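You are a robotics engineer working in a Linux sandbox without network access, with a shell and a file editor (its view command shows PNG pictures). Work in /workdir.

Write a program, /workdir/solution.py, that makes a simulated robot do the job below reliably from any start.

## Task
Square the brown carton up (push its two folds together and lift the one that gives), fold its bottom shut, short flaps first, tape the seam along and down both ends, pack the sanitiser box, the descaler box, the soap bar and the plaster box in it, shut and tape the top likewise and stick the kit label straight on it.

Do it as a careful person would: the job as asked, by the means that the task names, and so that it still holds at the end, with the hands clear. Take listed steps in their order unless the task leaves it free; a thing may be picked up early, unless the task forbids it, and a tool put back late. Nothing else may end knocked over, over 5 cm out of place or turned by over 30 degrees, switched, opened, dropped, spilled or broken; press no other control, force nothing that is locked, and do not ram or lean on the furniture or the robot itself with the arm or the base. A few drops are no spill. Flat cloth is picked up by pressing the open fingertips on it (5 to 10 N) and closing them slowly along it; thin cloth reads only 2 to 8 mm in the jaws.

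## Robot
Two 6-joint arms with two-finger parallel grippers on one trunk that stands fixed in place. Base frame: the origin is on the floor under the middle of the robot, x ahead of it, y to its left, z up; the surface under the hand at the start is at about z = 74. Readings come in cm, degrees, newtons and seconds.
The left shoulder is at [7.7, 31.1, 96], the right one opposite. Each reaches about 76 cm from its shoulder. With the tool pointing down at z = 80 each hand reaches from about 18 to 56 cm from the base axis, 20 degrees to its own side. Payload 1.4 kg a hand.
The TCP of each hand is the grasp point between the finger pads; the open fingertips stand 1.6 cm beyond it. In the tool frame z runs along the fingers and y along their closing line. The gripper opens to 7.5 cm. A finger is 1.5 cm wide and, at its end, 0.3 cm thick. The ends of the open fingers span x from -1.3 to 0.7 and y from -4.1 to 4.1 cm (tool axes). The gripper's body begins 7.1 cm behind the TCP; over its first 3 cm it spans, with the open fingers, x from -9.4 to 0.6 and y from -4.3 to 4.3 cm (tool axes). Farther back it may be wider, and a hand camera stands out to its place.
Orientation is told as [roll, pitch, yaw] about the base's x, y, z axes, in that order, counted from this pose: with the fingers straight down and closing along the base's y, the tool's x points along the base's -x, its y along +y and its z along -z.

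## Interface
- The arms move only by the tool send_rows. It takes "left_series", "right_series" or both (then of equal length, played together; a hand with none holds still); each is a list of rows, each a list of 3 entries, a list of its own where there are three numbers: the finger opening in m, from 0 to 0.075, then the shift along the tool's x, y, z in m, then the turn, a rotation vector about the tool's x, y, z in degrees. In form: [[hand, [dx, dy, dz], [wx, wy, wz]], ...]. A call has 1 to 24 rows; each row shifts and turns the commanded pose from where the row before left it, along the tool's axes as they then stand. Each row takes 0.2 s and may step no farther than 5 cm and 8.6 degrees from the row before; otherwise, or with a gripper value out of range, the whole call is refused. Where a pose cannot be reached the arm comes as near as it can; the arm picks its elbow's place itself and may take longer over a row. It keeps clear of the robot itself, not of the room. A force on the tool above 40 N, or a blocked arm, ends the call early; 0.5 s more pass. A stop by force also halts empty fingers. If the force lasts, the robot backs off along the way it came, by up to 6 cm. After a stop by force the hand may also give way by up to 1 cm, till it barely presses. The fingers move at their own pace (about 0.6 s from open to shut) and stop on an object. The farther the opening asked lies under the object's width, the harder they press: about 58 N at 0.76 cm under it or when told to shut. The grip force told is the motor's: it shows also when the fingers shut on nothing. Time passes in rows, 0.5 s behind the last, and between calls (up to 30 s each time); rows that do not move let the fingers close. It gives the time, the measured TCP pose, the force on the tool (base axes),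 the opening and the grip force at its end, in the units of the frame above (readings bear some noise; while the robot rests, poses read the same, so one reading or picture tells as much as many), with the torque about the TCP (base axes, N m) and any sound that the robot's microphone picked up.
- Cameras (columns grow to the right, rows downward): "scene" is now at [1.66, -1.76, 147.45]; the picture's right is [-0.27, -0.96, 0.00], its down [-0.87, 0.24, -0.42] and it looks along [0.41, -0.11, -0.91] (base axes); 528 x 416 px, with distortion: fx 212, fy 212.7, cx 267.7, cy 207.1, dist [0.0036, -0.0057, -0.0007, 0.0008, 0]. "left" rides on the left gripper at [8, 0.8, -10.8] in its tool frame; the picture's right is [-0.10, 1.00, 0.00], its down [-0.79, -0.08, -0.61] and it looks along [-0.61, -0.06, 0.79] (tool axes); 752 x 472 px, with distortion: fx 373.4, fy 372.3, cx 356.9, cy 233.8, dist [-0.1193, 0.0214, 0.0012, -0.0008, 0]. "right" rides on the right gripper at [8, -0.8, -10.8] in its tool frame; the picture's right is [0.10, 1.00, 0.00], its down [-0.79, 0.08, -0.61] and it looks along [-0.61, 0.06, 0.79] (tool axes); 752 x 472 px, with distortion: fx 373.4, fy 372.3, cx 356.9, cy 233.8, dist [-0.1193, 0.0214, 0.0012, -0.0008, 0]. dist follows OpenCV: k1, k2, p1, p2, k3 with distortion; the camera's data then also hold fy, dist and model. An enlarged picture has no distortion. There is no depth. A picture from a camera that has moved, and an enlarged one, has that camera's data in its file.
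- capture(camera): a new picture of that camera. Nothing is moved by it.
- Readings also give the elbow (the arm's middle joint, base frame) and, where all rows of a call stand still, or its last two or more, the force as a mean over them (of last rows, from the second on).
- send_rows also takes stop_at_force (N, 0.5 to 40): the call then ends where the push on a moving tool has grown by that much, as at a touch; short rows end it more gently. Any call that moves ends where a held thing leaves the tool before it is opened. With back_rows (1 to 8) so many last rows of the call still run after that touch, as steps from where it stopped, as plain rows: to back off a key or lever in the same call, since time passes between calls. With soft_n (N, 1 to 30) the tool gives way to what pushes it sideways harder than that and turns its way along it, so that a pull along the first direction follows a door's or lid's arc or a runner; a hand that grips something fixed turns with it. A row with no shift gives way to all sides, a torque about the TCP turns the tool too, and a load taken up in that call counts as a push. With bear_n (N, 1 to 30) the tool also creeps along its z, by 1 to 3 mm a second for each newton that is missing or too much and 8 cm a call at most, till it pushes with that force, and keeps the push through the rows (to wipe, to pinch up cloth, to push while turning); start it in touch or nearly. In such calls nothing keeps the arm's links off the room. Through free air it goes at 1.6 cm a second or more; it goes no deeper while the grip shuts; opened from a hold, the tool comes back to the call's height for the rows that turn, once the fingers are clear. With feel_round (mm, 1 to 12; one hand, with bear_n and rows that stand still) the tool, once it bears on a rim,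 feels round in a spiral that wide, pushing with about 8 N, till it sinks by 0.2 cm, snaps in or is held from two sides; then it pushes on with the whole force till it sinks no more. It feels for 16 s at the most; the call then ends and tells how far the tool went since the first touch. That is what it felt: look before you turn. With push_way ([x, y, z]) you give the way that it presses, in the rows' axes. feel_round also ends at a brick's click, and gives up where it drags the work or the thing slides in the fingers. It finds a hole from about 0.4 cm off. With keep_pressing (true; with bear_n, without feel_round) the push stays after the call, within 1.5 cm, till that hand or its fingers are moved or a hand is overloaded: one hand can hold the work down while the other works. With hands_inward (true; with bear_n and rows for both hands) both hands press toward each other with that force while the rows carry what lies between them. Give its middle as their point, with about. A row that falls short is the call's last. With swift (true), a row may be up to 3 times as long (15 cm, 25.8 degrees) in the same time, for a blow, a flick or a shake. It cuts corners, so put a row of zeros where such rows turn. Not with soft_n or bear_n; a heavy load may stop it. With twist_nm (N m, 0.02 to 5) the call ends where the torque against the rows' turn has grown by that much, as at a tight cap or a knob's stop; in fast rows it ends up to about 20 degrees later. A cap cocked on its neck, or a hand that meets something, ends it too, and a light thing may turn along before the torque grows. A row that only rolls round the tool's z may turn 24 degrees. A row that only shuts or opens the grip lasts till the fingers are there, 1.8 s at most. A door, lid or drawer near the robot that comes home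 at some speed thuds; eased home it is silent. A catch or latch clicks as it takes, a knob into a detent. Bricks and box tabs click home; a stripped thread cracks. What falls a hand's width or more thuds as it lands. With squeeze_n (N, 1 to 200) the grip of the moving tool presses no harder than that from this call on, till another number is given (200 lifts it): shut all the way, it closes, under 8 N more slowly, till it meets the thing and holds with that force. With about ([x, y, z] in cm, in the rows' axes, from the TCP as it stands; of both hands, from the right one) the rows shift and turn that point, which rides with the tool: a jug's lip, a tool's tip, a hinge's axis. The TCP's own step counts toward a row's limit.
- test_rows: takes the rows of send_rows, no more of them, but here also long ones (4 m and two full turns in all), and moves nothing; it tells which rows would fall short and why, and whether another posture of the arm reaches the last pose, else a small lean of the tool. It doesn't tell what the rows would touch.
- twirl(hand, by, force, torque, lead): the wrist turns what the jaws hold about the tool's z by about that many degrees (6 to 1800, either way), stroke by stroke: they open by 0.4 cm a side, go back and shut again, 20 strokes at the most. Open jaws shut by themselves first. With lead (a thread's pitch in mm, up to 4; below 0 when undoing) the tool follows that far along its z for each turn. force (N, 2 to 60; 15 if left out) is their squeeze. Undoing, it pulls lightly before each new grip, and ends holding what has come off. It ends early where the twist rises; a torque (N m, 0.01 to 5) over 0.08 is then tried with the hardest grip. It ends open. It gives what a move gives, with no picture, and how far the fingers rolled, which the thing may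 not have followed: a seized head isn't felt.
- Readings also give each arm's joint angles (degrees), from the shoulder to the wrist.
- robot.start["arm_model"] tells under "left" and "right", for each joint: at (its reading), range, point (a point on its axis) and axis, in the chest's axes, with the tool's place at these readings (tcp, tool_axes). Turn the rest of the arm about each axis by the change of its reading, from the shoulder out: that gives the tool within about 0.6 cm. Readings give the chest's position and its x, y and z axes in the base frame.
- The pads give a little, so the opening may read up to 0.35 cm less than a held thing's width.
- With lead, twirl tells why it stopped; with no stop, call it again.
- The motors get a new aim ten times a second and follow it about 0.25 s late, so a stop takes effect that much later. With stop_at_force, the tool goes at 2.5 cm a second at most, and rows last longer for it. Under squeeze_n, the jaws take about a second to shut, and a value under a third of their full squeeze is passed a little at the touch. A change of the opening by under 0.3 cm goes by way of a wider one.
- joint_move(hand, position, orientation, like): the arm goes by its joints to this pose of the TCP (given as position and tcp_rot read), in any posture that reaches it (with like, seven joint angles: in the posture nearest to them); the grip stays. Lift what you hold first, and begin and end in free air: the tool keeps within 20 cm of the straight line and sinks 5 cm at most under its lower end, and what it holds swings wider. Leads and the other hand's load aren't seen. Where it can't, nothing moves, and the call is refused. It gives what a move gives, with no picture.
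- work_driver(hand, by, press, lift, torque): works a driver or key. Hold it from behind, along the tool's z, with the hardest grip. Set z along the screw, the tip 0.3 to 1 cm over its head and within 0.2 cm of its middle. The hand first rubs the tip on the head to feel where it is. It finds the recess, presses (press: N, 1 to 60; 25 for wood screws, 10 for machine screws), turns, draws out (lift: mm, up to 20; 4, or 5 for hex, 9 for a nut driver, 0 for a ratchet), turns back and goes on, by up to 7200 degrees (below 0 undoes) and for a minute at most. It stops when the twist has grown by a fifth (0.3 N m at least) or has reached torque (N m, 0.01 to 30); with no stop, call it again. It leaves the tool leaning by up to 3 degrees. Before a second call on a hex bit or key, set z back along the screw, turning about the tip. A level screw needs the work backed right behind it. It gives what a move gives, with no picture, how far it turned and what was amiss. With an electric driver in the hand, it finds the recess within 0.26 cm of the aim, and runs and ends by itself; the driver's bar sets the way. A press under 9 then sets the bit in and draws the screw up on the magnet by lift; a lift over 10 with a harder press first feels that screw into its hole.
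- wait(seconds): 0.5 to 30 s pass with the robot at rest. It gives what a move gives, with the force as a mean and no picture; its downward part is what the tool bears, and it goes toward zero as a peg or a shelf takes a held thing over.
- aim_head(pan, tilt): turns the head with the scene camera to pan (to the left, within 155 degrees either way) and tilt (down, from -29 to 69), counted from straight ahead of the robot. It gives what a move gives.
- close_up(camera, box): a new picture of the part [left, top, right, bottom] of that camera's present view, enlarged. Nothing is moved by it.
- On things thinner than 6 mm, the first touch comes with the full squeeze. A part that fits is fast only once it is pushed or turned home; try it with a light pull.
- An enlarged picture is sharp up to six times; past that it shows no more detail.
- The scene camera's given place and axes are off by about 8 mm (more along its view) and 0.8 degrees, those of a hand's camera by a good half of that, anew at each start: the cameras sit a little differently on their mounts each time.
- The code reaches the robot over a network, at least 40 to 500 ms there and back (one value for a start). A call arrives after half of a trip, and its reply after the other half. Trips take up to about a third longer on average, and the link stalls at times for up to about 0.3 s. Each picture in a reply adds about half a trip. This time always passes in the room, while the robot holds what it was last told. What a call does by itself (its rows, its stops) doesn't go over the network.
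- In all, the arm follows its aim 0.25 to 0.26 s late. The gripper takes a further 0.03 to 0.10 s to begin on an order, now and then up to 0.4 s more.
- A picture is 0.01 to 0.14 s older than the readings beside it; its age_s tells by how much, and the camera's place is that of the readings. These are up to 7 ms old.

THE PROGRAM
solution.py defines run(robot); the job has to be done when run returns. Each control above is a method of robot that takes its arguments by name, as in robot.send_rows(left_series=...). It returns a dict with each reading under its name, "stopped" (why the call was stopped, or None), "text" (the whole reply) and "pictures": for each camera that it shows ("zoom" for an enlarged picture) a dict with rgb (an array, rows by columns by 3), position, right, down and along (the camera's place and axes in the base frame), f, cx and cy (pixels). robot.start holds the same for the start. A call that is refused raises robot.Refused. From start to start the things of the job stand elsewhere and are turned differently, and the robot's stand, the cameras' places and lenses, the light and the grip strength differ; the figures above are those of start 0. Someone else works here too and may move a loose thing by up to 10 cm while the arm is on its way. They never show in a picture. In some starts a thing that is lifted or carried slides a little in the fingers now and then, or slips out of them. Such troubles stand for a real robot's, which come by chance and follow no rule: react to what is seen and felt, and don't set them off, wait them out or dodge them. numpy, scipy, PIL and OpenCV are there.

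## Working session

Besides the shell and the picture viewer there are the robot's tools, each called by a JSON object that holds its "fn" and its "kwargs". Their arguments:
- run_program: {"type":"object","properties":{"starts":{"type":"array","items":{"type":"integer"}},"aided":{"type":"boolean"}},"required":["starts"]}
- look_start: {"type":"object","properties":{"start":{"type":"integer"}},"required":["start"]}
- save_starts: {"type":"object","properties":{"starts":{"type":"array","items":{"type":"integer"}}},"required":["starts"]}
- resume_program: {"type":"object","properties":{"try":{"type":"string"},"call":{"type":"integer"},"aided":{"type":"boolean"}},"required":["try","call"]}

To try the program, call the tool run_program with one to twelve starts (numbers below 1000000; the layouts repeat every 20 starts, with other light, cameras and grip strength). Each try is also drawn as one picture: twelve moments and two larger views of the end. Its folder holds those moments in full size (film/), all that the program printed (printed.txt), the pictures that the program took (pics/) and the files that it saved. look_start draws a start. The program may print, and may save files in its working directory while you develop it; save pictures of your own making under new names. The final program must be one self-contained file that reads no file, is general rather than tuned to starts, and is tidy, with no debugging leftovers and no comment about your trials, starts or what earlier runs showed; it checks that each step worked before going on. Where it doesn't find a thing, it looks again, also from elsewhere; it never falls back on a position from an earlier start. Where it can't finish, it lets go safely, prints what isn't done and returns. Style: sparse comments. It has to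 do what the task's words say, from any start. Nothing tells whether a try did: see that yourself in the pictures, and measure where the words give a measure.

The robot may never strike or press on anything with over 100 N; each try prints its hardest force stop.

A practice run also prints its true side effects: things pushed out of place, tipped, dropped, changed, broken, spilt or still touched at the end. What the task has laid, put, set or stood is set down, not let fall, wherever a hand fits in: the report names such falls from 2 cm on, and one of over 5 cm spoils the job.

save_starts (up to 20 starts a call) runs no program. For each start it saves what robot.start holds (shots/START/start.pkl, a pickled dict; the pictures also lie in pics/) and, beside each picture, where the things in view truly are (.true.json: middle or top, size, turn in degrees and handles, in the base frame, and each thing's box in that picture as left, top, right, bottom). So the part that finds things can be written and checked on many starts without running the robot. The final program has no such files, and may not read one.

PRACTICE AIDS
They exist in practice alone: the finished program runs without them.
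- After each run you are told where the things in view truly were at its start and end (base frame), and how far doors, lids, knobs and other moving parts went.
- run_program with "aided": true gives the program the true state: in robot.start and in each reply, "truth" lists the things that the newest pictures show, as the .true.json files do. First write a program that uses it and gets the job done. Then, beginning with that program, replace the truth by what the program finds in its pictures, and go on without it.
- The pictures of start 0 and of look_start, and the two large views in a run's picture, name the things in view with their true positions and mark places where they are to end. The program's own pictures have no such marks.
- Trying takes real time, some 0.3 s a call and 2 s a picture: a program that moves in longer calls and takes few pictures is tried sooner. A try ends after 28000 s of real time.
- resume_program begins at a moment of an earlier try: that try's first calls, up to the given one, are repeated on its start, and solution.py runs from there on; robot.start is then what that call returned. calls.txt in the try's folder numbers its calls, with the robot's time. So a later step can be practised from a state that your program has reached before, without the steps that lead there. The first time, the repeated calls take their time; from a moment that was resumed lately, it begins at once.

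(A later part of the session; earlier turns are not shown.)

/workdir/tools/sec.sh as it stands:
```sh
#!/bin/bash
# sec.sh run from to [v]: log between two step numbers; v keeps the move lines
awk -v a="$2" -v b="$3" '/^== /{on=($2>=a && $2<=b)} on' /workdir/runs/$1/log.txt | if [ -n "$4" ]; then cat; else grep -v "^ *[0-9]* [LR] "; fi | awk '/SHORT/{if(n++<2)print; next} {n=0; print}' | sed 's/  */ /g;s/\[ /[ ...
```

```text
truly, at the end (base frame, cm): brown carton middle [37.6, -23.0, 86.1], turned -13.0 degrees; sanitiser box middle [35.6, 24.3, 76.6], turned -90.0 degrees; brown carton inside top [39.3, -16.0, 90.6], turned -13.0 degrees; descaler box middle [36.1, 12.3, 76.3], turned -85.0 degrees; soap bar middle [27.2, 23.9, 76.1], turned -90.0 degrees; plaster box middle [27.7, 11.9, 76.2], turned -85.0 degrees; kit label middle [50.1, 8.5, 81.5], turned -104.0 degrees; red tape gun middle [36.1, -62.0, 76.9], turned 7.0 degrees; brown carton front bottom flap middle [38.4, -19.6, 91.2], turned to 90.2 degrees (shut 90.0, open 0.0); brown carton left bottom flap middle [33.1, -14.7, 90.8], turned to 89.9 degrees (shut 90.0, open 0.0); brown carton front top flap middle [37.6, -23.1, 77.5], turned to -0.6 degrees (shut 90.0, open 0.0); brown carton left wall middle [29.7, -13.7, 86.1], turned to 87.6 degrees (shut 90.0, open 0.0); brown carton right bottom flap middle [46.0, -17.5, 90.8], turned to 89.9 degrees (shut 90.0, open 0.0); brown carton back bottom flap middle [40.7, -12.7, 91.2], turned to 90.0 degrees (shut 90.0, open 0.0); folded teal t-shirt middle [53.4, 62.8, 76.9], turned -89.0 degrees; stores board middle [31.7, 18.1, 74.4], turned -87.0 degrees
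truly, parts that move: brown carton left wall turns from 90 (shut) to 0 (open) degrees: 2 at the start, 2 to 135 on the way, 87.6 at the end; brown carton left top flap turns from 90 (shut) to 0 (open) degrees: 0 at the start, 0 to 0 on the way, 0 at the end; brown carton front top flap turns from 90 (shut) to 0 (open) degrees: 0 at the start, -1.2 to 10 on the way, -0.6 at the end; brown carton left bottom flap turns from 90 (shut) to 0 (open) degrees: 0 at the start, 0 to 141.4 on the way, 89.9 at the end; brown carton front bottom flap turns from 90 (shut) to 0 (open) degrees: 0 at the start, -9.5 to 90.3 on the way, 90.2 at the end; brown carton back wall turns from 90 (shut) to 0 (open) degrees: 178 at the start, 45 to 178 on the way, 92.4 at the end; brown carton back top flap turns from 90 (shut) to 0 (open) degrees: 0 at the start, -1.6 to 4.7 on the way, 0.8 at the end; brown carton back bottom flap turns from 90 (shut) to 0 (open) degrees: 0 at the start, -37.1 to 90.3 on the way, 90 at the end
turn over, try 1: a move was stopped: stopped in row 2 (left hand): the arm was blocked (hand on something outside); the commanded pose is now the measured one
turn over, try 2: a move was stopped: stopped in row 1 (left hand): the arm was blocked (hand on something outside); the commanded pose is now the measured one
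turn over, try 3: a move was stopped: stopped in row 1 (left hand): the arm was blocked (hand on something outside); the commanded pose is now the measured one

start 66: the program ran to its end; ended at 1808 s after 908 calls; force stops 0; side effects: none; picture: runs/117_start66/film.png
truly, at the start (base frame, cm): brown carton middle [40.2, -8.7, 74.2], turned -70.0 degrees; sanitiser box middle [37.6, 23.8, 76.6], turned -93.0 degrees; brown carton inside top [36.0, -10.3, 81.3], turned -70.0 degrees; descaler box middle [37.5, 11.8, 76.3], turned -88.0 degrees; soap bar middle [29.2, 23.8, 76.1], turned -93.0 degrees; plaster box middle [29.1, 11.8, 76.2], turned -88.0 degrees; kit label middle [54.9, 15.2, 81.5], turned -120.0 degrees; stores board middle [33.3, 17.8, 74.4], turned -91.0 degrees; brown carton left bottom flap middle [31.4, -8.7, 74.8], turned to 0.0 degrees (shut 90.0, open 0.0); brown carton front bottom flap middle [32.1, -11.7, 74.2], turned to 0.0 degrees (shut 90.0, open 0.0); brown carton left wall middle [39.2, -5.9, 74.8], turned to 2.0 degrees (shut 90.0, open 0.0); brown carton left top flap middle [46.9, -3.1, 74.8], turned to 0.0 degrees (shut 90.0, open 0.0); brown carton back bottom flap middle [36.9, -24.8, 75.1], turned to 0.0 degrees (shut 90.0, open 0.0); label feeder middle [58.2, 13.3, 77.7], turned -120.0 degrees; brown carton front top flap middle [48.3, -5.8, 74.2], turned to 0.0 degrees (shut 90.0, open 0.0); brown carton back wall middle [45.0, -21.9, 75.1], turned to 178.0 degrees (shut 90.0, open 0.0)
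truly, at the end (base frame, cm): brown carton middle [42.8, -24.9, 79.2], turned 160.0 degrees; sanitiser box middle [48.6, -15.5, 76.5], turned 156.0 degrees; brown carton inside top [45.3, -18.2, 74.8], turned 160.0 degrees; descaler box middle [47.5, -22.1, 76.2], turned 162.0 degrees; soap bar middle [39.7, -20.1, 76.0], turned -21.0 degrees; plaster box middle [40.9, -13.7, 76.1], turned 160.0 degrees; kit label middle [44.6, -21.7, 84.5], turned -109.0 degrees; red tape gun middle [47.0, -52.2, 76.9], turned -7.0 degrees; brown carton front top flap middle [44.1, -21.6, 84.3], turned to 89.8 degrees (shut 90.0, open 0.0); brown carton right top flap middle [38.9, -15.8, 83.9], turned to 89.7 degrees (shut 90.0, open 0.0); brown carton right wall middle [35.6, -14.7, 79.2], turned to 88.6 degrees (shut 90.0, open 0.0); stores board middle [33.3, 17.8, 74.4], turned -91.0 degrees; brown carton left top flap middle [51.3, -20.5, 83.9], turned to 89.7 degrees (shut 90.0, open 0.0); brown carton front bottom flap middle [44.1, -21.6, 74.2], turned to 90.0 degrees (shut 90.0, open 0.0); brown carton back top flap middle [46.2, -14.7, 84.3], turned to 89.9 degrees (shut 90.0, open 0.0); brown carton left wall middle [54.7, -21.6, 79.2], turned to 88.6 degrees (shut 90.0, open 0.0)
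truly, parts that move: brown carton left bottom flap turns from 90 (shut) to 0 (open) degrees: 0 at the start, 0 to 142.8 on the way, 89.7 at the end; brown carton front bottom flap turns from 90 (shut) to 0 (open) degrees: 0 at the start, -7.9 to 90.3 on the way, 90 at the end; brown carton left wall turns from 90 (shut) to 0 (open) degrees: 2 at the start, 2 to 135 on the way, 88.6 at the end; brown carton left top flap turns from 90 (shut) to 0 (open) degrees: 0 at the start, -1.4 to 141.2 on the way, 89.7 at the end; brown carton back bottom flap turns from 90 (shut) to 0 (open) degrees: 0 at the start, -40.5 to 90.3 on the way, 90 at the end; brown carton front top flap turns from 90 (shut) to 0 (open) degrees: 0 at the start, -2 to 90.3 on the way, 89.8 at the end; brown carton back wall turns from 90 (shut) to 0 (open) degrees: 178 at the start, 45 to 178 on the way, 91.4 at the end; brown carton back top flap turns from 90 (shut) to 0 (open) degrees: 0 at the start, -16 to 90.3 on the way, 89.9 at the end
pack, try 1: the thing to be taken has been moved
tape, try 1: the right hand cannot reach [23. -8. 95.]

start 67: the program ran to its end; ended at 560 s after 273 calls; force stops 0; side effects: none; picture: runs/117_start67/film.png
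truly, at the start (base frame, cm): brown carton middle [39.6, -22.8, 74.2], turned -108.0 degrees; sanitiser box middle [35.2, 12.0, 76.6], turned -92.0 degrees; brown carton inside top [35.4, -21.4, 81.3], turned -108.0 degrees; descaler box middle [35.2, 0.0, 76.3], turned -88.0 degrees; soap bar middle [26.8, 12.0, 76.1], turned -92.0 degrees; plaster box middle [26.8, 0.0, 76.2], turned -88.0 degrees; kit label middle [48.2, 5.0, 81.5], turned -90.0 degrees; brown carton back bottom flap middle [27.0, -33.4, 75.1], turned to 0.0 degrees (shut 90.0, open 0.0); stores board middle [31.0, 6.0, 74.4], turned -90.0 degrees; brown carton front bottom flap middle [31.4, -20.1, 74.2], turned to 0.0 degrees (shut 90.0, open 0.0); brown carton left bottom flap middle [32.8, -17.4, 74.8], turned to 0.0 degrees (shut 90.0, open 0.0); brown carton back wall middle [35.2, -36.1, 75.1], turned to 178.0 degrees (shut 90.0, open 0.0); brown carton left wall middle [40.6, -19.9, 74.8], turned to 2.0 degrees (shut 90.0, open 0.0); brown carton back top flap middle [43.4, -38.8, 75.1], turned to 0.0 degrees (shut 90.0, open 0.0); brown carton front top flap middle [47.8, -25.5, 74.2], turned to 0.0 degrees (shut 90.0, open 0.0); brown carton left top flap middle [48.4, -22.5, 74.8], turned to 0.0 degrees (shut 90.0, open 0.0)
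truly, at the end (base frame, cm): brown carton middle [39.6, -31.2, 86.1], turned -24.0 degrees; sanitiser box middle [35.2, 12.0, 76.6], turned -92.0 degrees; brown carton inside top [42.5, -24.7, 90.6], turned -24.0 degrees; descaler box middle [35.2, 0.0, 76.3], turned -88.0 degrees; soap bar middle [26.8, 12.0, 76.1], turned -92.0 degrees; plaster box middle [26.8, 0.0, 76.2], turned -88.0 degrees; kit label middle [48.2, 5.0, 81.5], turned -90.0 degrees; brown carton front bottom flap middle [39.6, -31.2, 94.8], turned to 1.4 degrees (shut 90.0, open 0.0); brown carton left bottom flap middle [36.6, -22.2, 91.6], turned to 77.8 degrees (shut 90.0, open 0.0); red tape gun middle [39.0, -57.5, 76.9], turned 0.0 degrees; brown carton left wall middle [33.5, -20.6, 86.1], turned to 87.5 degrees (shut 90.0, open 0.0); brown carton right bottom flap middle [48.9, -27.4, 91.0], turned to 86.5 degrees (shut 90.0, open 0.0); brown carton front top flap middle [39.8, -30.8, 77.5], turned to 6.6 degrees (shut 90.0, open 0.0); brown carton back bottom flap middle [45.9, -18.7, 94.8], turned to 5.0 degrees (shut 90.0, open 0.0); brown carton right wall middle [52.1, -29.0, 86.1], turned to 87.5 degrees (shut 90.0, open 0.0); brown carton left top flap middle [33.5, -20.6, 77.9], turned to -0.0 degrees (shut 90.0, open 0.0)
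truly, parts that move: brown carton back bottom flap turns from 90 (shut) to 0 (open) degrees: 0 at the start, -45.3 to 26.9 on the way, 5 at the end; brown carton front bottom flap turns from 90 (shut) to 0 (open) degrees: 0 at the start, -9 to 5.3 on the way, 1.4 at the end; brown carton left bottom flap turns from 90 (shut) to 0 (open) degrees: 0 at the start, 0 to 132.3 on the way, 77.8 at the end; brown carton back wall turns from 90 (shut) to 0 (open) degrees: 178 at the start, 45 to 178 on the way, 92.5 at the end; brown carton left wall turns from 90 (shut) to 0 (open) degrees: 2 at the start, 2 to 135 on the way, 87.5 at the end; brown carton back top flap turns from 90 (shut) to 0 (open) degrees: 0 at the start, -2.8 to 3.2 on the way, -0.6 at the end; brown carton front top flap turns from 90 (shut) to 0 (open) degrees: 0 at the start, -1.2 to 19.1 on the way, 6.6 at the end; brown carton left top flap turns from 90 (shut) to 0 (open) degrees: 0 at the start, 0 to 0 on the way, -0 at the end
bend long flap, try 1: the finger has slid down a flap
bend long flap, try 2: the finger has slid down a flap
bend long flap, try 3: the right hand cannot reach [ 39. -26.  93.]

start 68: the program ran to its end; ended at 537 s after 233 calls; force stops 0; side effects: none; picture: runs/117_start68/film.png
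truly, at the start (base frame, cm): brown carton middle [42.1, -5.4, 74.2], turned -86.0 degrees; sanitiser box middle [29.5, 15.9, 76.6], turned 74.0 degrees; brown carton inside top [37.6, -5.7, 81.3], turned -86.0 degrees; descaler box middle [32.4, 27.5, 76.3], turned 78.0 degrees; soap bar middle [37.7, 13.9, 76.1], turned 74.0 degrees; plaster box middle [40.6, 25.5, 76.2], turned 78.0 degrees; kit label middle [51.8, 15.1, 81.5], turned -97.0 degrees; stores board middle [35.0, 20.7, 74.4], turned 76.0 degrees; brown carton front bottom flap middle [33.4, -5.9, 74.2], turned to 0.0 degrees (shut 90.0, open 0.0); brown carton left bottom flap middle [33.6, -2.9, 74.8], turned to 0.0 degrees (shut 90.0, open 0.0); brown carton back bottom flap middle [34.3, -19.9, 75.1], turned to 0.0 degrees (shut 90.0, open 0.0); brown carton left wall middle [41.9, -2.4, 74.8], turned to 2.0 degrees (shut 90.0, open 0.0); brown carton back wall middle [42.9, -19.3, 75.1], turned to 178.0 degrees (shut 90.0, open 0.0); label feeder middle [55.6, 14.7, 77.7], turned -97.0 degrees; brown carton left top flap middle [50.1, -1.9, 74.8], turned to 0.0 degrees (shut 90.0, open 0.0); brown carton front top flap middle [50.7, -4.8, 74.2], turned to 0.0 degrees (shut 90.0, open 0.0)
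truly, at the end (base frame, cm): brown carton middle [37.6, -24.2, 86.1], turned -28.0 degrees; sanitiser box middle [29.5, 15.9, 76.6], turned 74.0 degrees; brown carton inside top [41.0, -17.9, 90.6], turned -28.0 degrees; descaler box middle [32.4, 27.5, 76.3], turned 78.0 degrees; soap bar middle [37.7, 13.9, 76.1], turned 74.0 degrees; plaster box middle [40.6, 25.5, 76.2], turned 78.0 degrees; kit label middle [51.8, 15.1, 81.5], turned -97.0 degrees; brown carton front bottom flap middle [37.6, -24.2, 94.8], turned to -0.4 degrees (shut 90.0, open 0.0); red tape gun middle [44.0, -49.5, 76.9], turned -17.0 degrees; brown carton left bottom flap middle [33.7, -14.0, 93.7], turned to 34.9 degrees (shut 90.0, open 0.0); brown carton right bottom flap middle [50.0, -22.6, 94.4], turned to -1.5 degrees (shut 90.0, open 0.0); brown carton front top flap middle [37.6, -24.2, 77.5], turned to -0.4 degrees (shut 90.0, open 0.0); brown carton left wall middle [31.9, -13.1, 86.1], turned to 90.3 degrees (shut 90.0, open 0.0); brown carton right wall middle [50.0, -22.5, 86.1], turned to 90.3 degrees (shut 90.0, open 0.0); stores board middle [35.0, 20.7, 74.4], turned 76.0 degrees; brown carton back bottom flap middle [44.8, -10.4, 94.6], turned to -19.4 degrees (shut 90.0, open 0.0)
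truly, parts that move: brown carton front bottom flap turns from 90 (shut) to 0 (open) degrees: 0 at the start, -8.7 to 0.4 on the way, -0.4 at the end; brown carton left bottom flap turns from 90 (shut) to 0 (open) degrees: 0 at the start, -0.3 to 72.1 on the way, 34.9 at the end; brown carton back bottom flap turns from 90 (shut) to 0 (open) degrees: 0 at the start, -39.4 to 0.5 on the way, -19.4 at the end; brown carton left wall turns from 90 (shut) to 0 (open) degrees: 2 at the start, 2 to 135 on the way, 90.3 at the end; brown carton back wall turns from 90 (shut) to 0 (open) degrees: 178 at the start, 45 to 178 on the way, 89.7 at the end; brown carton left top flap turns from 90 (shut) to 0 (open) degrees: 0 at the start, 0 to 0 on the way, 0 at the end; brown carton front top flap turns from 90 (shut) to 0 (open) degrees: 0 at the start, -0.4 to 1.2 on the way, -0.4 at the end; brown carton back top flap turns from 90 (shut) to 0 (open) degrees: 0 at the start, -0.7 to 1.5 on the way, -0.1 at the end
shut near flap, try 1: the left hand cannot reach [ 39. -17.  94.]
shut near flap, try 2: a move was stopped: stopped in row 4 (left hand): the arm was blocked; the commanded pose is now the measured one
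shut near flap, try 3: a move was stopped: stopped in row 1 (left hand): the arm was blocked; the commanded pose is now the measured one

start 69: the program ran to its end; ended at 1153 s after 555 calls; force stops 0; side effects: none; picture: runs/117_start69/film.png
truly, at the start (base frame, cm): brown carton middle [53.8, -18.7, 74.2], turned -66.0 degrees; sanitiser box middle [49.6, 14.8, 76.6], turned -93.0 degrees; brown carton inside top [49.7, -20.5, 81.3], turned -66.0 degrees; descaler box middle [49.5, 2.8, 76.3], turned -88.0 degrees; soap bar middle [41.2, 14.8, 76.1], turned -93.0 degrees; plaster box middle [41.1, 2.8, 76.2], turned -88.0 degrees; kit label middle [61.4, 13.7, 81.5], turned -101.0 degrees; brown carton left bottom flap middle [45.0, -19.3, 74.8], turned to 0.0 degrees (shut 90.0, open 0.0); brown carton front bottom flap middle [45.9, -22.2, 74.2], turned to 0.0 degrees (shut 90.0, open 0.0); brown carton left wall middle [52.5, -15.9, 74.8], turned to 2.0 degrees (shut 90.0, open 0.0); brown carton back bottom flap middle [51.7, -35.0, 75.1], turned to 0.0 degrees (shut 90.0, open 0.0); stores board middle [45.3, 8.8, 74.4], turned -90.0 degrees; brown carton left top flap middle [60.0, -12.5, 74.8], turned to 0.0 degrees (shut 90.0, open 0.0); folded teal t-shirt middle [68.4, 67.8, 76.9], turned -89.0 degrees; brown carton front top flap middle [61.6, -15.1, 74.2], turned to 0.0 degrees (shut 90.0, open 0.0); folded teal t-shirt middle [69.1, 68.1, 74.9], turned -91.0 degrees
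truly, at the end (base frame, cm): brown carton middle [37.2, -23.8, 84.4], turned 60.0 degrees; sanitiser box middle [49.6, 14.8, 76.6], turned -93.0 degrees; brown carton inside top [36.9, -15.4, 84.0], turned 60.0 degrees; descaler box middle [49.5, 2.8, 76.3], turned -88.0 degrees; soap bar middle [41.2, 14.8, 76.1], turned -93.0 degrees; plaster box middle [41.1, 2.8, 76.2], turned -88.0 degrees; kit label middle [61.4, 13.7, 81.5], turned -101.0 degrees; brown carton front top flap middle [44.7, -28.0, 84.4], turned to 1.1 degrees (shut 90.0, open 0.0); brown carton right wall middle [41.0, -17.1, 94.5], turned to 87.2 degrees (shut 90.0, open 0.0); brown carton front bottom flap middle [34.6, -18.2, 84.2], turned to 89.7 degrees (shut 90.0, open 0.0); brown carton right top flap middle [48.2, -21.3, 94.5], turned to 0.6 degrees (shut 90.0, open 0.0); brown carton right bottom flap middle [36.9, -14.8, 91.0], turned to 89.6 degrees (shut 90.0, open 0.0); red tape gun middle [51.4, -54.0, 76.9], turned 33.0 degrees; brown carton back bottom flap middle [38.1, -11.9, 84.5], turned to 88.9 degrees (shut 90.0, open 0.0); brown carton left wall middle [40.5, -18.0, 74.2], turned to 87.2 degrees (shut 90.0, open 0.0); brown carton left top flap middle [47.7, -22.1, 74.2], turned to 0.5 degrees (shut 90.0, open 0.0)
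truly, parts that move: brown carton left bottom flap turns from 90 (shut) to 0 (open) degrees: 0 at the start, -0.2 to 142.8 on the way, 89.7 at the end; brown carton front bottom flap turns from 90 (shut) to 0 (open) degrees: 0 at the start, -9.1 to 90.3 on the way, 89.7 at the end; brown carton left wall turns from 90 (shut) to 0 (open) degrees: 2 at the start, 2 to 135 on the way, 87.2 at the end; brown carton back bottom flap turns from 90 (shut) to 0 (open) degrees: 0 at the start, -44.5 to 90.3 on the way, 88.9 at the end; brown carton left top flap turns from 90 (shut) to 0 (open) degrees: 0 at the start, 0 to 0.5 on the way, 0.5 at the end; brown carton front top flap turns from 90 (shut) to 0 (open) degrees: 0 at the start, -0.8 to 10.3 on the way, 1.1 at the end; brown carton back wall turns from 90 (shut) to 0 (open) degrees: 178 at the start, 45 to 178 on the way, 92.8 at the end; brown carton back top flap turns from 90 (shut) to 0 (open) degrees: 0 at the start, -2.8 to 4 on the way, 1.2 at the end
turn over, try 1: the carton has not turned over
turn over, try 2: the carton has not turned over
turn over, try 3: the carton has not turned over

start 70: the program ran to its end; ended at 1795 s after 913 calls; force stops 0; side effects: none; picture: runs/117_start70/film.png
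truly, at the start (base frame, cm): brown carton middle [40.0, -10.5, 74.2], turned -67.0 degrees; sanitiser box middle [41.8, 32.2, 76.6], turned -92.0 degrees; brown carton inside top [35.9, -12.2, 81.3], turned -67.0 degrees; descaler box middle [41.9, 20.2, 76.3], turned -87.0 degrees; soap bar middle [33.4, 32.1, 76.1], turned -92.0 degrees; plaster box middle [33.5, 20.1, 76.2], turned -87.0 degrees; kit label middle [53.1, 12.1, 81.5], turned -69.0 degrees; brown carton left bottom flap middle [31.2, -11.0, 74.8], turned to 0.0 degrees (shut 90.0, open 0.0); brown carton front bottom flap middle [32.1, -13.9, 74.2], turned to 0.0 degrees (shut 90.0, open 0.0); brown carton left wall middle [38.8, -7.7, 74.8], turned to 2.0 degrees (shut 90.0, open 0.0); stores board middle [37.7, 26.2, 74.4], turned -89.0 degrees; brown carton left top flap middle [46.4, -4.5, 74.8], turned to 0.0 degrees (shut 90.0, open 0.0); brown carton front top flap middle [48.0, -7.1, 74.2], turned to 0.0 degrees (shut 90.0, open 0.0); brown carton back bottom flap middle [37.5, -26.7, 75.1], turned to 0.0 degrees (shut 90.0, open 0.0); brown carton back wall middle [45.5, -23.4, 75.1], turned to 178.0 degrees (shut 90.0, open 0.0); label feeder middle [56.6, 13.4, 77.7], turned -69.0 degrees
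truly, at the end (base frame, cm): brown carton middle [40.7, -24.9, 79.2], turned 154.0 degrees; sanitiser box middle [47.5, -15.5, 76.4], turned -29.0 degrees; brown carton inside top [43.8, -18.4, 74.8], turned 154.0 degrees; descaler box middle [44.6, -22.2, 76.1], turned -29.0 degrees; soap bar middle [37.7, -18.7, 76.0], turned -29.0 degrees; plaster box middle [40.0, -12.9, 76.1], turned -33.0 degrees; kit label middle [42.7, -21.8, 84.5], turned -115.0 degrees; red tape gun middle [46.1, -46.2, 76.9], turned 0.0 degrees; brown carton front top flap middle [42.2, -21.7, 84.3], turned to 90.3 degrees (shut 90.0, open 0.0); stores board middle [37.7, 26.2, 74.4], turned -89.0 degrees; brown carton right top flap middle [37.8, -15.5, 83.9], turned to 90.0 degrees (shut 90.0, open 0.0); brown carton left top flap middle [49.7, -21.3, 83.9], turned to 90.0 degrees (shut 90.0, open 0.0); brown carton right wall middle [34.6, -14.0, 79.2], turned to 89.9 degrees (shut 90.0, open 0.0); brown carton front bottom flap middle [42.2, -21.7, 74.2], turned to 90.0 degrees (shut 90.0, open 0.0); brown carton back top flap middle [45.4, -15.2, 84.3], turned to 90.0 degrees (shut 90.0, open 0.0); brown carton left wall middle [53.0, -22.9, 79.2], turned to 89.9 degrees (shut 90.0, open 0.0)
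truly, parts that move: brown carton left bottom flap turns from 90 (shut) to 0 (open) degrees: 0 at the start, -0.4 to 138 on the way, 89.7 at the end; brown carton front bottom flap turns from 90 (shut) to 0 (open) degrees: 0 at the start, -7.5 to 90.3 on the way, 90 at the end; brown carton left wall turns from 90 (shut) to 0 (open) degrees: 2 at the start, 2 to 135 on the way, 89.9 at the end; brown carton left top flap turns from 90 (shut) to 0 (open) degrees: 0 at the start, -1.1 to 141.2 on the way, 90 at the end; brown carton front top flap turns from 90 (shut) to 0 (open) degrees: 0 at the start, -1.1 to 90.3 on the way, 90.3 at the end; brown carton back bottom flap turns from 90 (shut) to 0 (open) degrees: 0 at the start, -38.8 to 90.3 on the way, 90 at the end; brown carton back wall turns from 90 (shut) to 0 (open) degrees: 178 at the start, 45 to 178 on the way, 90.1 at the end; brown carton back top flap turns from 90 (shut) to 0 (open) degrees: 0 at the start, -16.7 to 90.4 on the way, 90 at the end
shut far flap, try 1: the far flap stands too high

start 71: the program ran to its end; ended at 1881 s after 908 calls; force stops 0; side effects: none; picture: runs/117_start71/film.png
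truly, at the start (base frame, cm): brown carton middle [37.9, -6.0, 74.2], turned -119.0 degrees; sanitiser box middle [28.7, 29.1, 76.6], turned 93.0 degrees; brown carton inside top [34.0, -3.8, 81.3], turned -119.0 degrees; descaler box middle [27.7, 41.1, 76.3], turned 97.0 degrees; soap bar middle [37.1, 29.8, 76.1], turned 93.0 degrees; plaster box middle [36.1, 41.8, 76.2], turned 97.0 degrees; kit label middle [49.7, 19.1, 81.5], turned -107.0 degrees; brown carton front bottom flap middle [30.3, -1.9, 74.2], turned to 0.0 degrees (shut 90.0, open 0.0); brown carton left bottom flap middle [32.1, 0.6, 74.8], turned to 0.0 degrees (shut 90.0, open 0.0); brown carton back bottom flap middle [23.6, -14.1, 75.1], turned to 0.0 degrees (shut 90.0, open 0.0); brown carton left wall middle [39.4, -3.3, 74.8], turned to 2.0 degrees (shut 90.0, open 0.0); brown carton back wall middle [31.2, -18.3, 75.1], turned to 178.0 degrees (shut 90.0, open 0.0); brown carton left top flap middle [46.6, -7.3, 74.8], turned to 0.0 degrees (shut 90.0, open 0.0); brown carton front top flap middle [45.5, -10.1, 74.2], turned to 0.0 degrees (shut 90.0, open 0.0); stores board middle [32.4, 35.4, 74.4], turned 95.0 degrees; brown carton back top flap middle [38.8, -22.4, 75.1], turned to 0.0 degrees (shut 90.0, open 0.0)
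truly, at the end (base frame, cm): brown carton middle [39.4, -25.0, 79.2], turned 150.0 degrees; sanitiser box middle [46.9, -16.5, 76.5], turned 147.0 degrees; brown carton inside top [43.0, -18.8, 74.8], turned 150.0 degrees; descaler box middle [44.4, -22.8, 76.2], turned -30.0 degrees; soap bar middle [37.5, -19.2, 76.0], turned 148.0 degrees; plaster box middle [39.8, -13.2, 76.1], turned 147.0 degrees; kit label middle [45.5, -15.2, 84.5], turned -119.0 degrees; red tape gun middle [38.0, -43.6, 76.9], turned -7.0 degrees; stores board middle [32.4, 35.4, 74.4], turned 95.0 degrees; brown carton front top flap middle [41.2, -21.9, 84.3], turned to 90.2 degrees (shut 90.0, open 0.0); brown carton right top flap middle [37.2, -15.3, 83.9], turned to 90.0 degrees (shut 90.0, open 0.0); brown carton left top flap middle [48.5, -22.1, 83.9], turned to 90.0 degrees (shut 90.0, open 0.0); brown carton front bottom flap middle [41.2, -21.9, 74.2], turned to 90.0 degrees (shut 90.0, open 0.0); brown carton back top flap middle [44.6, -15.5, 84.3], turned to 90.3 degrees (shut 90.0, open 0.0); brown carton right wall middle [34.1, -13.5, 79.2], turned to 88.5 degrees (shut 90.0, open 0.0); brown carton left wall middle [51.7, -23.8, 79.2], turned to 88.5 degrees (shut 90.0, open 0.0)
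truly, parts that move: brown carton front bottom flap turns from 90 (shut) to 0 (open) degrees: 0 at the start, -7.1 to 90.3 on the way, 90 at the end; brown carton left bottom flap turns from 90 (shut) to 0 (open) degrees: 0 at the start, 0 to 141.4 on the way, 89.7 at the end; brown carton back bottom flap turns from 90 (shut) to 0 (open) degrees: 0 at the start, -56.4 to 90.3 on the way, 90 at the end; brown carton left wall turns from 90 (shut) to 0 (open) degrees: 2 at the start, 2 to 135 on the way, 88.5 at the end; brown carton back wall turns from 90 (shut) to 0 (open) degrees: 178 at the start, 45 to 178 on the way, 91.5 at the end; brown carton left top flap turns from 90 (shut) to 0 (open) degrees: 0 at the start, -2.2 to 141.1 on the way, 90 at the end; brown carton front top flap turns from 90 (shut) to 0 (open) degrees: 0 at the start, -0.8 to 90.3 on the way, 90.2 at the end; brown carton back top flap turns from 90 (shut) to 0 (open) degrees: 0 at the start, -16.5 to 90.3 on the way, 90.3 at the end
crack, try 1: the flap did not come up
pack, try 1: a move was stopped: stopped in row 10 (left hand): the held thing left the tool; the commanded pose is now the measured one
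```

```bash
cd /workdir; echo "### 61"; tools/sec.sh 117_start61 1 5 | cut -c1-130; echo "### 68"; tools/sec.sh 117_start68 4 6 | cut -c1-130; echo "### 67"; tools/sec.sh 117_start67 5 9 | cut -c1-130
```

```text
### 61
== 1 choose_spot call 54 t 108
== 2 crack call 55 t 109
 flat#29 lyi [36 -35 -74 4 0 0 0 0] m=0.95 err [-0.2 -0.2 0] -0.1 2.0 [0, 0, -, 0]
 61 left SHORT: row 8 (row 8: the arm would meet the robot's body; short by 0.8 cm and 1.0 degrees)
 flat#31 lyi [47 -27 -95 4 0 0 0 0] m=0.95 err [0 -0.2 0] 0.6 2.0 [0, 0, -, 0]
 flat#33 lyi [47 -25 -100 4 0 0 0 0] m=0.95 err [0 -0.3 -0.1] 0.5 2.0 [-, 0, -, 0]
 STOP 91 stopped in row 11 (left hand): the arm was blocked (hand on something outside); the comman
 STOP 92 stopped in row 4 (left hand): the arm was blocked (hand on something outside); the command
 see#35 lyi [47 -25 -97 4 0 4 0 0] m=0.98 err [0 -0.3 0] -0.2 2.0 [0, 0, -, 0]
!! crack, try 1: the flap did not come up
 flat#36 lyi [47 -25 -97 4 0 0 0 0] m=0.95 err [0 -0.3 0] 0.0 2.0 [0, 0, -, 0]
 STOP 118 stopped in row 11 (left hand): the arm was blocked (hand on something outside); the comman
 STOP 119 stopped in row 4 (left hand): the arm was blocked (hand on something outside); the command
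 see#38 lyi [48 -25 -97 4 0 -17 0 0] m=0.98 err [-0.1 -0.2 -0.2] 0.4 2.0 [-, -19, 0, 0]
 settle l5>4 r6>1 l3>1 r4>1
== 3 open_up call 133 t 310
 see#39 lyi [48 -25 -97 4 0 -18 0 0] m=0.98 err [-0.1 -0.2 -0.2] 0.4 2.0 [-, -19, 0, 0]
 see#41 lyi [49 -24 -97 46 0 -18 0 0] m=0.98 err [0 -0.3 -0.1] -0.3 45.400000000000006 [0, -19, 1, 0]
 settle l5>9 r3>1
== 4 stand call 154 t 364
 see#42 lyi [49 -24 -97 46 0 -18 0 0] m=0.98 err [0 -0.3 -0.1] -0.2 45.400000000000006 [0, -19, 1, 0]
 see#44 inv [43 -29 -26 46 0 -17 0 0] m=0.93 err [-0.2 -0.1 -0.1] 0.6 44.7 [0, -18, 1, 0]
 settle l4>3 l34>3
== 5 true_up call 174 t 413
 see#45 inv [43 -29 -26 44 0 -17 0 -2] m=0.93 err [-0.1 -0.2 -0.1] 0.1 44.7 [0, -18, 1, 0]
!! true up, try 1: the left hand cannot reach [50 -25 96]
 see#47 inv [43 -28 -26 44 0 -17 0 -3] m=0.92 err [-0.1 -0.2 -0.1] 0.1 44.7 [0, -18, 1, 0]
!! true up, try 2: the left hand cannot reach [51 -25 96]
 see#49 inv [43 -28 -26 44 0 -17 0 -3] m=0.92 err [-0.1 -0.2 -0.1] 0.1 44.7 [0, -18, 1, 0]
!! true up, try 3: the left hand cannot reach [50 -25 96]
GAVE UP 'true up' failed 3 times
 settle l2>2 r5>4 l7>2 r4>1 l4>0 r4>1
### 68
== 4 stand call 106 t 266
 see#37 lyi [50 -15 -86 53 0 -18 0 0] m=0.97 err [-0.1 -0.1 -0.2] -0.1 52.7 [-, -18, 0, -]
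 see#39 inv [44 -19 -23 57 0 -18 0 0] m=0.96 err [-0.1 0 -0.1] 0.1 56.7 [0, -, 0, 0]
 settle l4>2 l12>1
== 5 true_up call 125 t 312
 see#40 inv [44 -19 -23 57 0 -18 0 0] m=0.96 err [-0.1 0 -0.1] 0.1 56.7 [0, -, 0, 0]
 see#42 inv [43 -19 -27 94 0 -20 0 1] m=0.96 err [0 0.1 -0.1] -0.9 94.6 [0, -, 0, 0]
 settle l7>1 r5>2 l2>2 r4>2
== 6 shut_near_flap call 147 t 363
 see#43 inv [43 -19 -27 95 -1 -20 1 1] m=0.95 err [-0.1 0.1 -0.1] -0.6 94.6 [0, -, 0, 0]
 refit#45 inv [43 -19 -27 93 -1 -20 0 1] m=0.95 err [-0.2 0.1 -0.1] -0.1 93.3 [0, -20, 0, 0]
 press l 55 r 4.4 side 0.2 lean 34 f 4.5 [-0.1 0 0] 0.5 92.4 [57, -20, 0, 0]
!! shut near flap, try 1: the left hand cannot reach [39 -17 94]
 see#46 inv [44 -19 -28 93 80 -20 0 1] m=0.96 err [-0.1 0.1 -0.1] -0.2 93.3 [31, -, -1, 0]
 refit#48 inv [43 -19 -27 91 80 -20 0 1] m=0.96 err [-0.1 0 -0.1] -0.2 90.8 [31, -20, -1, 0]
 STOP 190 stopped in row 4 (left hand): the arm was blocked; the commanded pose is now the measured 
 press l 69 r 9.3 side -0.2 lean 54 f 0.0 [-0.3 0 -0.1] -0.2 91.0 [45, -20, -2, 0]
!! shut near flap, try 2: a move was stopped: stopped in row 4 (left hand): the arm was blocked; the commanded pose is now the mea
 see#49 inv [43 -19 -29 93 78 -19 0 1] m=0.95 err [-0.2 0 -0.1] 0.2 92.4 [31, -, -2, 0]
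 refit#51 inv [43 -19 -29 92 78 -19 0 1] m=0.95 err [-0.1 0 -0.1] 0.2 91.0 [31, -20, -1, 0]
 STOP 222 stopped in row 1 (left hand): the arm was blocked; the commanded pose is now the measured 
 press l 92 r 7.3 side 0.3 lean 46 f 0.0 [-2.7 0.2 -0.1] -0.5 93.0 [72, -19, -6, 0]
!! shut near flap, try 3: a move was stopped: stopped in row 1 (left hand): the arm was blocked; the commanded pose is now the mea
GAVE UP 'shut near flap' failed 3 times
### 67
== 5 true_up call 127 t 293
 see#40 inv [44 -24 -26 58 0 -22 0 -1] m=0.95 err [-0.3 -0.3 -0.1] 0.8 57.7 [0, -23, 0, 0]
 see#42 inv [43 -23 -28 89 0 -22 0 -1] m=0.95 err [-0.2 -0.2 -0.1] -0.2 89.4 [0, -23, 0, -1]
 settle l6>9 r4>3 l2>2 r4>1
== 6 shut_near_flap call 149 t 340
 see#43 inv [43 -22 -28 89 0 -22 2 -1] m=0.95 err [-0.3 -0.3 -0.1] -0.2 89.4 [0, -23, 0, -1]
 refit#45 inv [43 -22 -28 87 0 -22 0 -1] m=0.95 err [-0.2 -0.3 -0.1] -0.3 88.0 [0, -23, -1, -1]
 press l 128 r 5.4 side 0.8 lean 35 f 4.5 [-0.1 -0.6 -0.1] 0.9 87.2 [132, -23, -1, -2]
 see#46 inv [43 -23 -27 87 82 -22 1 -1] m=0.95 err [-0.4 -0.2 -0.1] -0.1 87.2 [78, -23, -1, -2]
 settle r5>6 l11>2
== 7 shut_far_flap call 181 t 401
 see#47 inv [43 -23 -27 87 82 -22 1 -1] m=0.95 err [-0.4 -0.2 -0.1] -0.0 87.2 [78, -23, -1, -2]
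 refit#49 inv [43 -23 -26 88 82 -30 1 -1] m=0.95 err [-0.4 -0.2 0.1] -0.3 87.0 [78, -30, -1, -1]
 press r 144 r 6.1 side -0.2 lean 21 f 5.7 [0 -0.3 -0.1] -1.6 94.3 [78, -31, 143, -1]
 see#50 inv [43 -23 -26 90 82 -22 88 -1] m=0.94 err [-0.3 -0.2 -0.1] -0.5 89.5 [78, -23, 86, -1]
 settle l3>1 r10>2
== 8 bend_long_flap left call 214 t 465
 see#51 inv [43 -23 -26 90 82 -22 88 -1] m=0.94 err [-0.3 -0.2 -0.1] -0.4 89.5 [78, -23, 86, -1]
 press l 96 r 1.7 side 0.5 lean 45 f 11.3 [0.2 -1.4 -0.3] 5.8 87.3 [78, 5, 87, 1]
!! bend long flap, try 1: the finger has slid down a flap
 see#53 inv [44 -24 -22 87 82 4 88 1] m=0.95 err [-0.3 -0.3 -0.1] 0.5 87.4 [78, 5, 86, 1]
 see#54 inv [44 -24 -22 87 85 4 88 1] m=0.95 err [-0.3 -0.2 -0.1] 0.5 87.4 [78, 5, 86, 1]
 see#55 inv [44 -24 -22 87 85 4 88 1] m=0.95 err [-0.3 -0.2 -0.1] 0.5 87.4 [78, 5, 86, 1]
 see#56 inv [44 -24 -22 88 85 5 88 2] m=0.95 err [-0.4 -0.2 -0.1] 0.2 87.4 [78, 5, 86, 1]
 press l 95 r 1.9 side 0.8 lean 47 f 8.9 [-0.3 -1.9 -0.2] 0.2 87.4 [79, 6, 87, 1]
!! bend long flap, try 2: the finger has slid down a flap
 see#58 inv [43 -25 -25 88 85 4 88 2] m=0.96 err [-0.3 -0.1 -0.1] 0.7 87.5 [78, 5, 86, 1]
 see#59 inv [43 -25 -25 89 78 4 87 2] m=0.96 err [-0.2 -0.2 -0.1] 0.6 87.5 [78, 5, 86, 1]
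!! bend long flap, try 3: the right hand cannot reach [39 -26 93]
GAVE UP 'bend long flap' failed 3 times
```

```bash
cd /workdir
sed -n 30,150p src/a_kin.py | grep -v '^$' | sed -n 28,110p; grep -h -A12 -E "^== (6|17) " runs/117_*/log.txt >/dev/null; for r in runs/117_*; do echo -n "${r##*start}: "; grep -E "^   press l" $r/log.txt | awk '$3>100{printf "%s/%s ", $3,$11}'; echo; done
```

```text
    The joints lie off their motors' readings by offsets, which leave the TCP where it is read in the home posture."""
    LOW = vec(-148, -88, 2, -88, 2, -118)
    HIGH = vec(173, 118, 175, 88, 178, 118)
    HOME = vec(0, 30, 100, 50, 90, 0)
    UPPER, FORE, LINK, BEND = 26.4, 25.23, 7.4, 13.76
    TIP = vec(4.45, 0, 16.63)
    STIFFNESS = np.radians(vec(8000, 8000, 8000, 1000, 1000, 1000))
    FRICTION = vec(0.28, 0.48, 0.65, 0.77, 0.75, 0.76)
    LOAD_FRICTION = vec(0, 0.43, 0.2, 0.62, 0.85, 0) / 30
    def __init__(self, name, offsets=np.zeros(6)):
        self.side = 1 if name == RIGHT else -1
        self.base = vec(6, -30 * self.side, 96)
        self.offsets = offsets
        self.base = self.base + self.pose(self.HOME)[0] - self.pose(self.HOME + offsets)[0]
    def chain(self, q):
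        """Shoulder, elbow, two wrist joints, TCP and the tool's axes."""
        out = vec(cos(q[0]), self.side * sin(q[0]), 0)
        points = [self.base + 2 * out]
        pitch = q[1] + q[2] + q[3]
        for length, angle in (self.UPPER, q[1]), (self.FORE, q[1] + q[2] - self.BEND), (self.LINK, pitch):
            points.append(points[-1] + length * (out * sin(angle) + Z * cos(angle)))
        R = Rz(self.side * q[0]) @ Ry(pitch - 180) @ Rx(self.side * (90 - q[4])) @ Rz(-self.side * q[5]) @ DOWN
        return points + [points[-1] + R @ self.TIP], R
    def pose(self, q):
        points, R = self.chain(q)
        return points[-1], R
    def solve(self, p, R):
        """Joint angles for a pose and the room left to the limits (below 0: out of reach)."""
        wrist = p - R @ self.TIP - self.base
        azimuth = bearing(wrist)
        M = Rz(-azimuth) @ R @ DOWN
        pitch = (np.degrees(np.arctan2(M[0, 2], M[2, 2])) + 240) % 360 - 60
        lean = -np.degrees(np.arcsin(np.clip(M[1, 2], -1, 1)))
        roll = np.degrees(np.arctan2(M[1, 0], M[1, 1]))
        r = np.hypot(*wrist[:2]) - 2 - self.LINK * sin(pitch)
        h = wrist[2] - self.LINK * cos(pitch)
        span = np.hypot(r, h)
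        a, b = self.UPPER, self.FORE
        elbow = np.degrees(np.arccos(np.clip((span ** 2 - a * a - b * b) / (2 * a * b), -1, 1)))
        shoulder = np.degrees(np.arctan2(r, h) - np.arctan2(b * sin(elbow), a + b * cos(elbow)))
        elbow += self.BEND
        q = vec(self.side * azimuth, shoulder, elbow, pitch - shoulder - elbow, 90 - self.side * lean, -self.side * roll)
        motors = q - self.offsets
        return q, min((motors - self.LOW).min(), (self.HIGH - motors).min(), 4 * (a + b - span - 0.5))
    def jacobian(self, q):
        (_, *points), R = self.chain(q)
        out = vec(cos(q[0]), self.side * sin(q[0]), 0)
        across = np.cross(Z, out)
        pitch = q[1] + q[2] + q[3]
        lean = self.side * (out * cos(pitch) - Z * sin(pitch))
        axes = [self.side * Z, across, across, across, lean, self.side * R[:, 2]]
        pivots = [self.base, self.base + 2 * out, points[0], points[1], points[2], points[2]]
        return np.array([np.r_[np.cross(a, points[-1] - o), a] for a, o in zip(axes, pivots)]).T
    def deflection(self, q, load):
        """How far the joints' aims must lead for the tool to exert this force and torque."""
        return self.jacobian(q).T @ load / self.STIFFNESS
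    def friction(self, q):
        return self.FRICTION + self.LOAD_FRICTION * abs(self.jacobian(q)[2])
    def load(self, q, deflection):
        return np.linalg.lstsq(self.jacobian(q).T, deflection * self.STIFFNESS, rcond=1e-4)[0]
60: 141/4.5 108/4.5 135/4.5 
61: 162/4.5 128/4.5 159/4.5 
62: 144/4.5 116/5.7 150/12.0 
63: 141/4.5 
64: 146/4.5 116/4.5 143/4.5 
65: 140/4.5 
66: 141/4.5 118/5.7 142/4.5 
67: 128/4.5 
68: 
69: 141/4.5 
70: 136/4.5 116/5.7 134/6.9 
71: 140/4.5 112/4.5 142/4.5 
```

```bash
cd /workdir; for s in 65 69 60; do echo "### $s"; tools/sec.sh 117_start$s 11 11 | cut -c1-100; done; tools/sec.sh 117_start65 11 11 v | grep -E "^ *[0-9]+ [LR] " | head -22 | sed -E 's/ [a-z]+=[-0-9]+//g' | cut -c1-120
```

```text
### 65
== 11 turn_over call 319 t 715
 see#66 inv [41 -18 -13 88 90 90 90 90] m=0.93 err [-0.3 -0.1 -0.1] -0.3 87.6 [90, 90, 90, 90]
 carry 180
 STOP 331 stopped in row 2 (left hand): the arm was blocked (hand on something outside); the command
!! turn over, try 1: a move was stopped: stopped in row 2 (left hand): the arm was blocked (hand on 
 see#68 inv [40 -17 -10 88 90 90 90 90] m=0.94 err [-0.3 -0.1 -0.1] 0.0 87.6 [90, 90, 90, 90]
 carry 180
 STOP 355 stopped in row 1 (left hand): the arm was blocked (hand on something outside); the command
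!! turn over, try 2: a move was stopped: stopped in row 1 (left hand): the arm was blocked (hand on 
 see#70 inv [40 -17 -12 88 90 90 90 90] m=0.93 err [-0.2 -0.1 -0.1] -1.3 87.6 [90, 90, 90, 90]
 carry 180
 STOP 379 stopped in row 1 (left hand): the arm was blocked (hand on something outside); the command
!! turn over, try 3: a move was stopped: stopped in row 1 (left hand): the arm was blocked (hand on 
GAVE UP 'turn over' failed 3 times
### 69
== 11 turn_over call 327 t 689
 see#66 inv [45 -20 -14 87 90 90 90 90] m=0.98 err [-0.2 0.1 -0.1] -0.1 87.3 [90, 90, 90, 90]
 carry 180
 see#68 ave [41 -17 -27 91 0 0 0 0] m=0.97 err [-0.4 -0.2 0.1] -89.7 87.3 [0, -, -, 1]
 carry -90
 see#70 fac [45 -21 -36 94 0 0 0 0] m=0.94 err [-0.2 -0.1 -0.3] 89.5 87.3 [-, -, 0, 1]
 carry 90
!! turn over, try 1: the carton has not turned over
 see#72 ave [41 -17 -29 92 0 0 0 0] m=0.97 err [-0.4 -0.2 0.1] -88.0 87.3 [0, -, -, 1]
 carry -90
 see#74 fac [45 -21 -37 95 0 0 0 0] m=0.94 err [-0.2 -0.1 -0.4] 89.8 87.3 [-, -, 0, 1]
 carry 90
 see#76 ave [41 -17 -30 93 0 0 0 0] m=0.97 err [-0.3 -0.1 0.2] -86.9 87.2 [0, -, -, 1]
 carry -90
!! turn over, try 2: the carton has not turned over
 see#78 fac [45 -21 -36 94 0 0 0 0] m=0.94 err [-0.2 0 -0.3] 88.9 87.2 [-, -, 0, 1]
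 carry 90
 see#80 ave [41 -17 -30 92 0 0 0 0] m=0.97 err [-0.4 -0.1 0.1] -86.9 87.2 [1, -, -, 1]
 carry -90
 see#82 fac [45 -21 -35 94 0 0 0 0] m=0.95 err [-0.2 0 -0.3] 88.1 87.2 [-, -, 0, 1]
 carry 90
!! turn over, try 3: the carton has not turned over
GAVE UP 'turn over' failed 3 times
### 60
== 11 turn_over call 333 t 739
 see#68 inv [46 -17 -18 88 90 90 90 90] m=0.95 err [-0.3 0 -0.1] -0.0 87.6 [90, 90, 90, 90]
 carry 180
 see#70 ave [42 -17 -25 92 0 0 0 0] m=0.92 err [-0.5 -0.2 0.1] 88.4 87.6 [0, -, -, 1]
 carry -90
 see#72 fac [47 -20 -33 93 0 0 0 0] m=0.96 err [-0.3 0.2 -0.2] -83.7 87.6 [0, -, 0, 1]
 carry 90
!! turn over, try 1: the carton has not turned over
 see#74 ave [42 -16 -25 92 0 0 0 0] m=0.92 err [-0.4 -0.2 0.1] 88.1 87.6 [0, -, -, 1]
 carry -90
 see#76 upr [43 -18 -29 93 0 0 0 0] m=0.95 err [-0.4 0.1 0.1] -0.0 87.6 [0, 1, 0, 1]
 settle l8>6 r8>2 l3>3 r5>1 l4>1 r6>2 l4>3 r6>1
 322 L [-0.7 13.5 13.6] err [0 -0.3 0.2] [-1 -1 0] F [-2 1 1] o 0.0 ld 0.4 C[40.6 -17.8 86.1] -14 up[0 0 -1]
 323 R [0 -13.6 13.8] err [-0.1 0.1 -0.3] [0 1 0] F [0 0 0] o 0.01 ld 0.4 C[40.6 -17.9 86.1] -14 up[0 0 -1]
 325 L [-0.7 11 9.6] err [0.2 -0.2 -0.1] [0 0 0] F [-2 2 1] o 0.0 ld 0.2 C[40.6 -17.9 86.1] -14 up[0 0 -1]
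 325 R [0 -11.1 9.8] err [0 0.2 -0.2] [0 0 0] F [0 -1 0] o 0.01 ld 0.5
 326 L [-0.7 11 9.6] err [0 0.1 -0.2] [0 0 0] F [1 0 -3] o 0.0 ld 1.2 C[40.6 -17.9 86.1] -14 up[0 0 -1]
 326 R [0 -11.1 9.8] err [-0.2 0.1 -0.3] [0 0 0] F [0 -1 -1] o 0.01 ld 0.6
 327 L [-0.7 11 9.6] err [-0.2 -0.1 -0.2] [0 0 0] F [1 -2 -2] o 0.0 ld 0.7 C[40.6 -17.9 86.1] -14 up[0 0 -1]
 327 R [0 -11.1 9.8] err [-0.2 0.1 -0.2] [0 1 0] F [0 0 -1] o 0.01 ld 1.0
 328 L [-0.7 8.5 9.6] err [0.2 0.3 -0.1] [0 0 1] F [-1 1 2] o 0.0 ld 1.1 C[40.9 -17.7 86.1] -14 up[0 0 -1]
 328 R [0 -8.6 9.8] err [-0.1 -0.1 -0.3] [0 1 0] F [1 -2 -1] o 0.01 ld 0.9
 329 L [-0.7 8.5 9.6] err [0.3 0.1 0] [0 0 0] F [0 8 1] o 0.0 ld 2.8 C[41 -17.7 86.1] -14 up[0 0 -1]
 329 R [0 -8.6 9.8] err [-0.1 0 -0.3] [0 0 0] F [0 -6 -1] o 0.01 ld 2.2
 330 L [-0.7 8.5 13.6] err [-0.3 0.2 -1.1] [2 1 0] F [2 3 -2] o 0.0 ld 3.5 C[40.9 -17.1 89.5] -11 up[0 -0.1 -1]
 330 R [0 -8.6 13.7] err [0.2 0.2 -0.1] [0 0 0] F [-2 -5 0] o 0.01 ld 2.4
 331 L [-0.7 8.5 17.5] err [0.1 0.5 -1] [2 0 1] F [0 2 -1] o 0.0 ld 0.0 C[41.4 -17.1 93.8] -11 up[-0.1 -0.1 -1]
 331 R [0 -8.6 17.7] err [0.7 0.3 0.3] [0 -2 0] F [0 -1 0] o 0.01 ld 0.0
 332 L [-0.6 9 16.5] err [0 0 0] [0 0 0] F [0 2 -1] o 0.0 ld 0.0 C[41.4 -17.1 93.7] -11 up[-0.1 -0.1 -1]
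 332 R [0.7 -8.3 18] err [0 0 0] [0 0 0] F [-1 -1 0] o 0.01 ld 0.0
 333 L [-0.6 9 10.5] err [-0.1 0.2 -0.1] [0 0 0] F [0 1 1] o 0.0 ld 0.6 C[40 -17.2 86.1] -10 up[0 0 -1]
 333 R [0.7 -8.3 10.5] err [0.3 -0.1 -0.1] [0 -1 0] F [0 -1 1] o 0.01 ld 0.9
 334 L [-0.6 9 10.5] err [0 0.3 -0.2] [0 0 0] F [0 1 1] o 1.49 ld 0.5 C[40 -17.3 86.3] -11 up[0 0 -1]
 335 L [-3.6 13.9 14.7] err [0 -0.2 0] [0 0 0] F [1 -1 -1] o 1.49 ld 0.6 C[40 -17.3 86.1] -10 up[0 0 -1]
```

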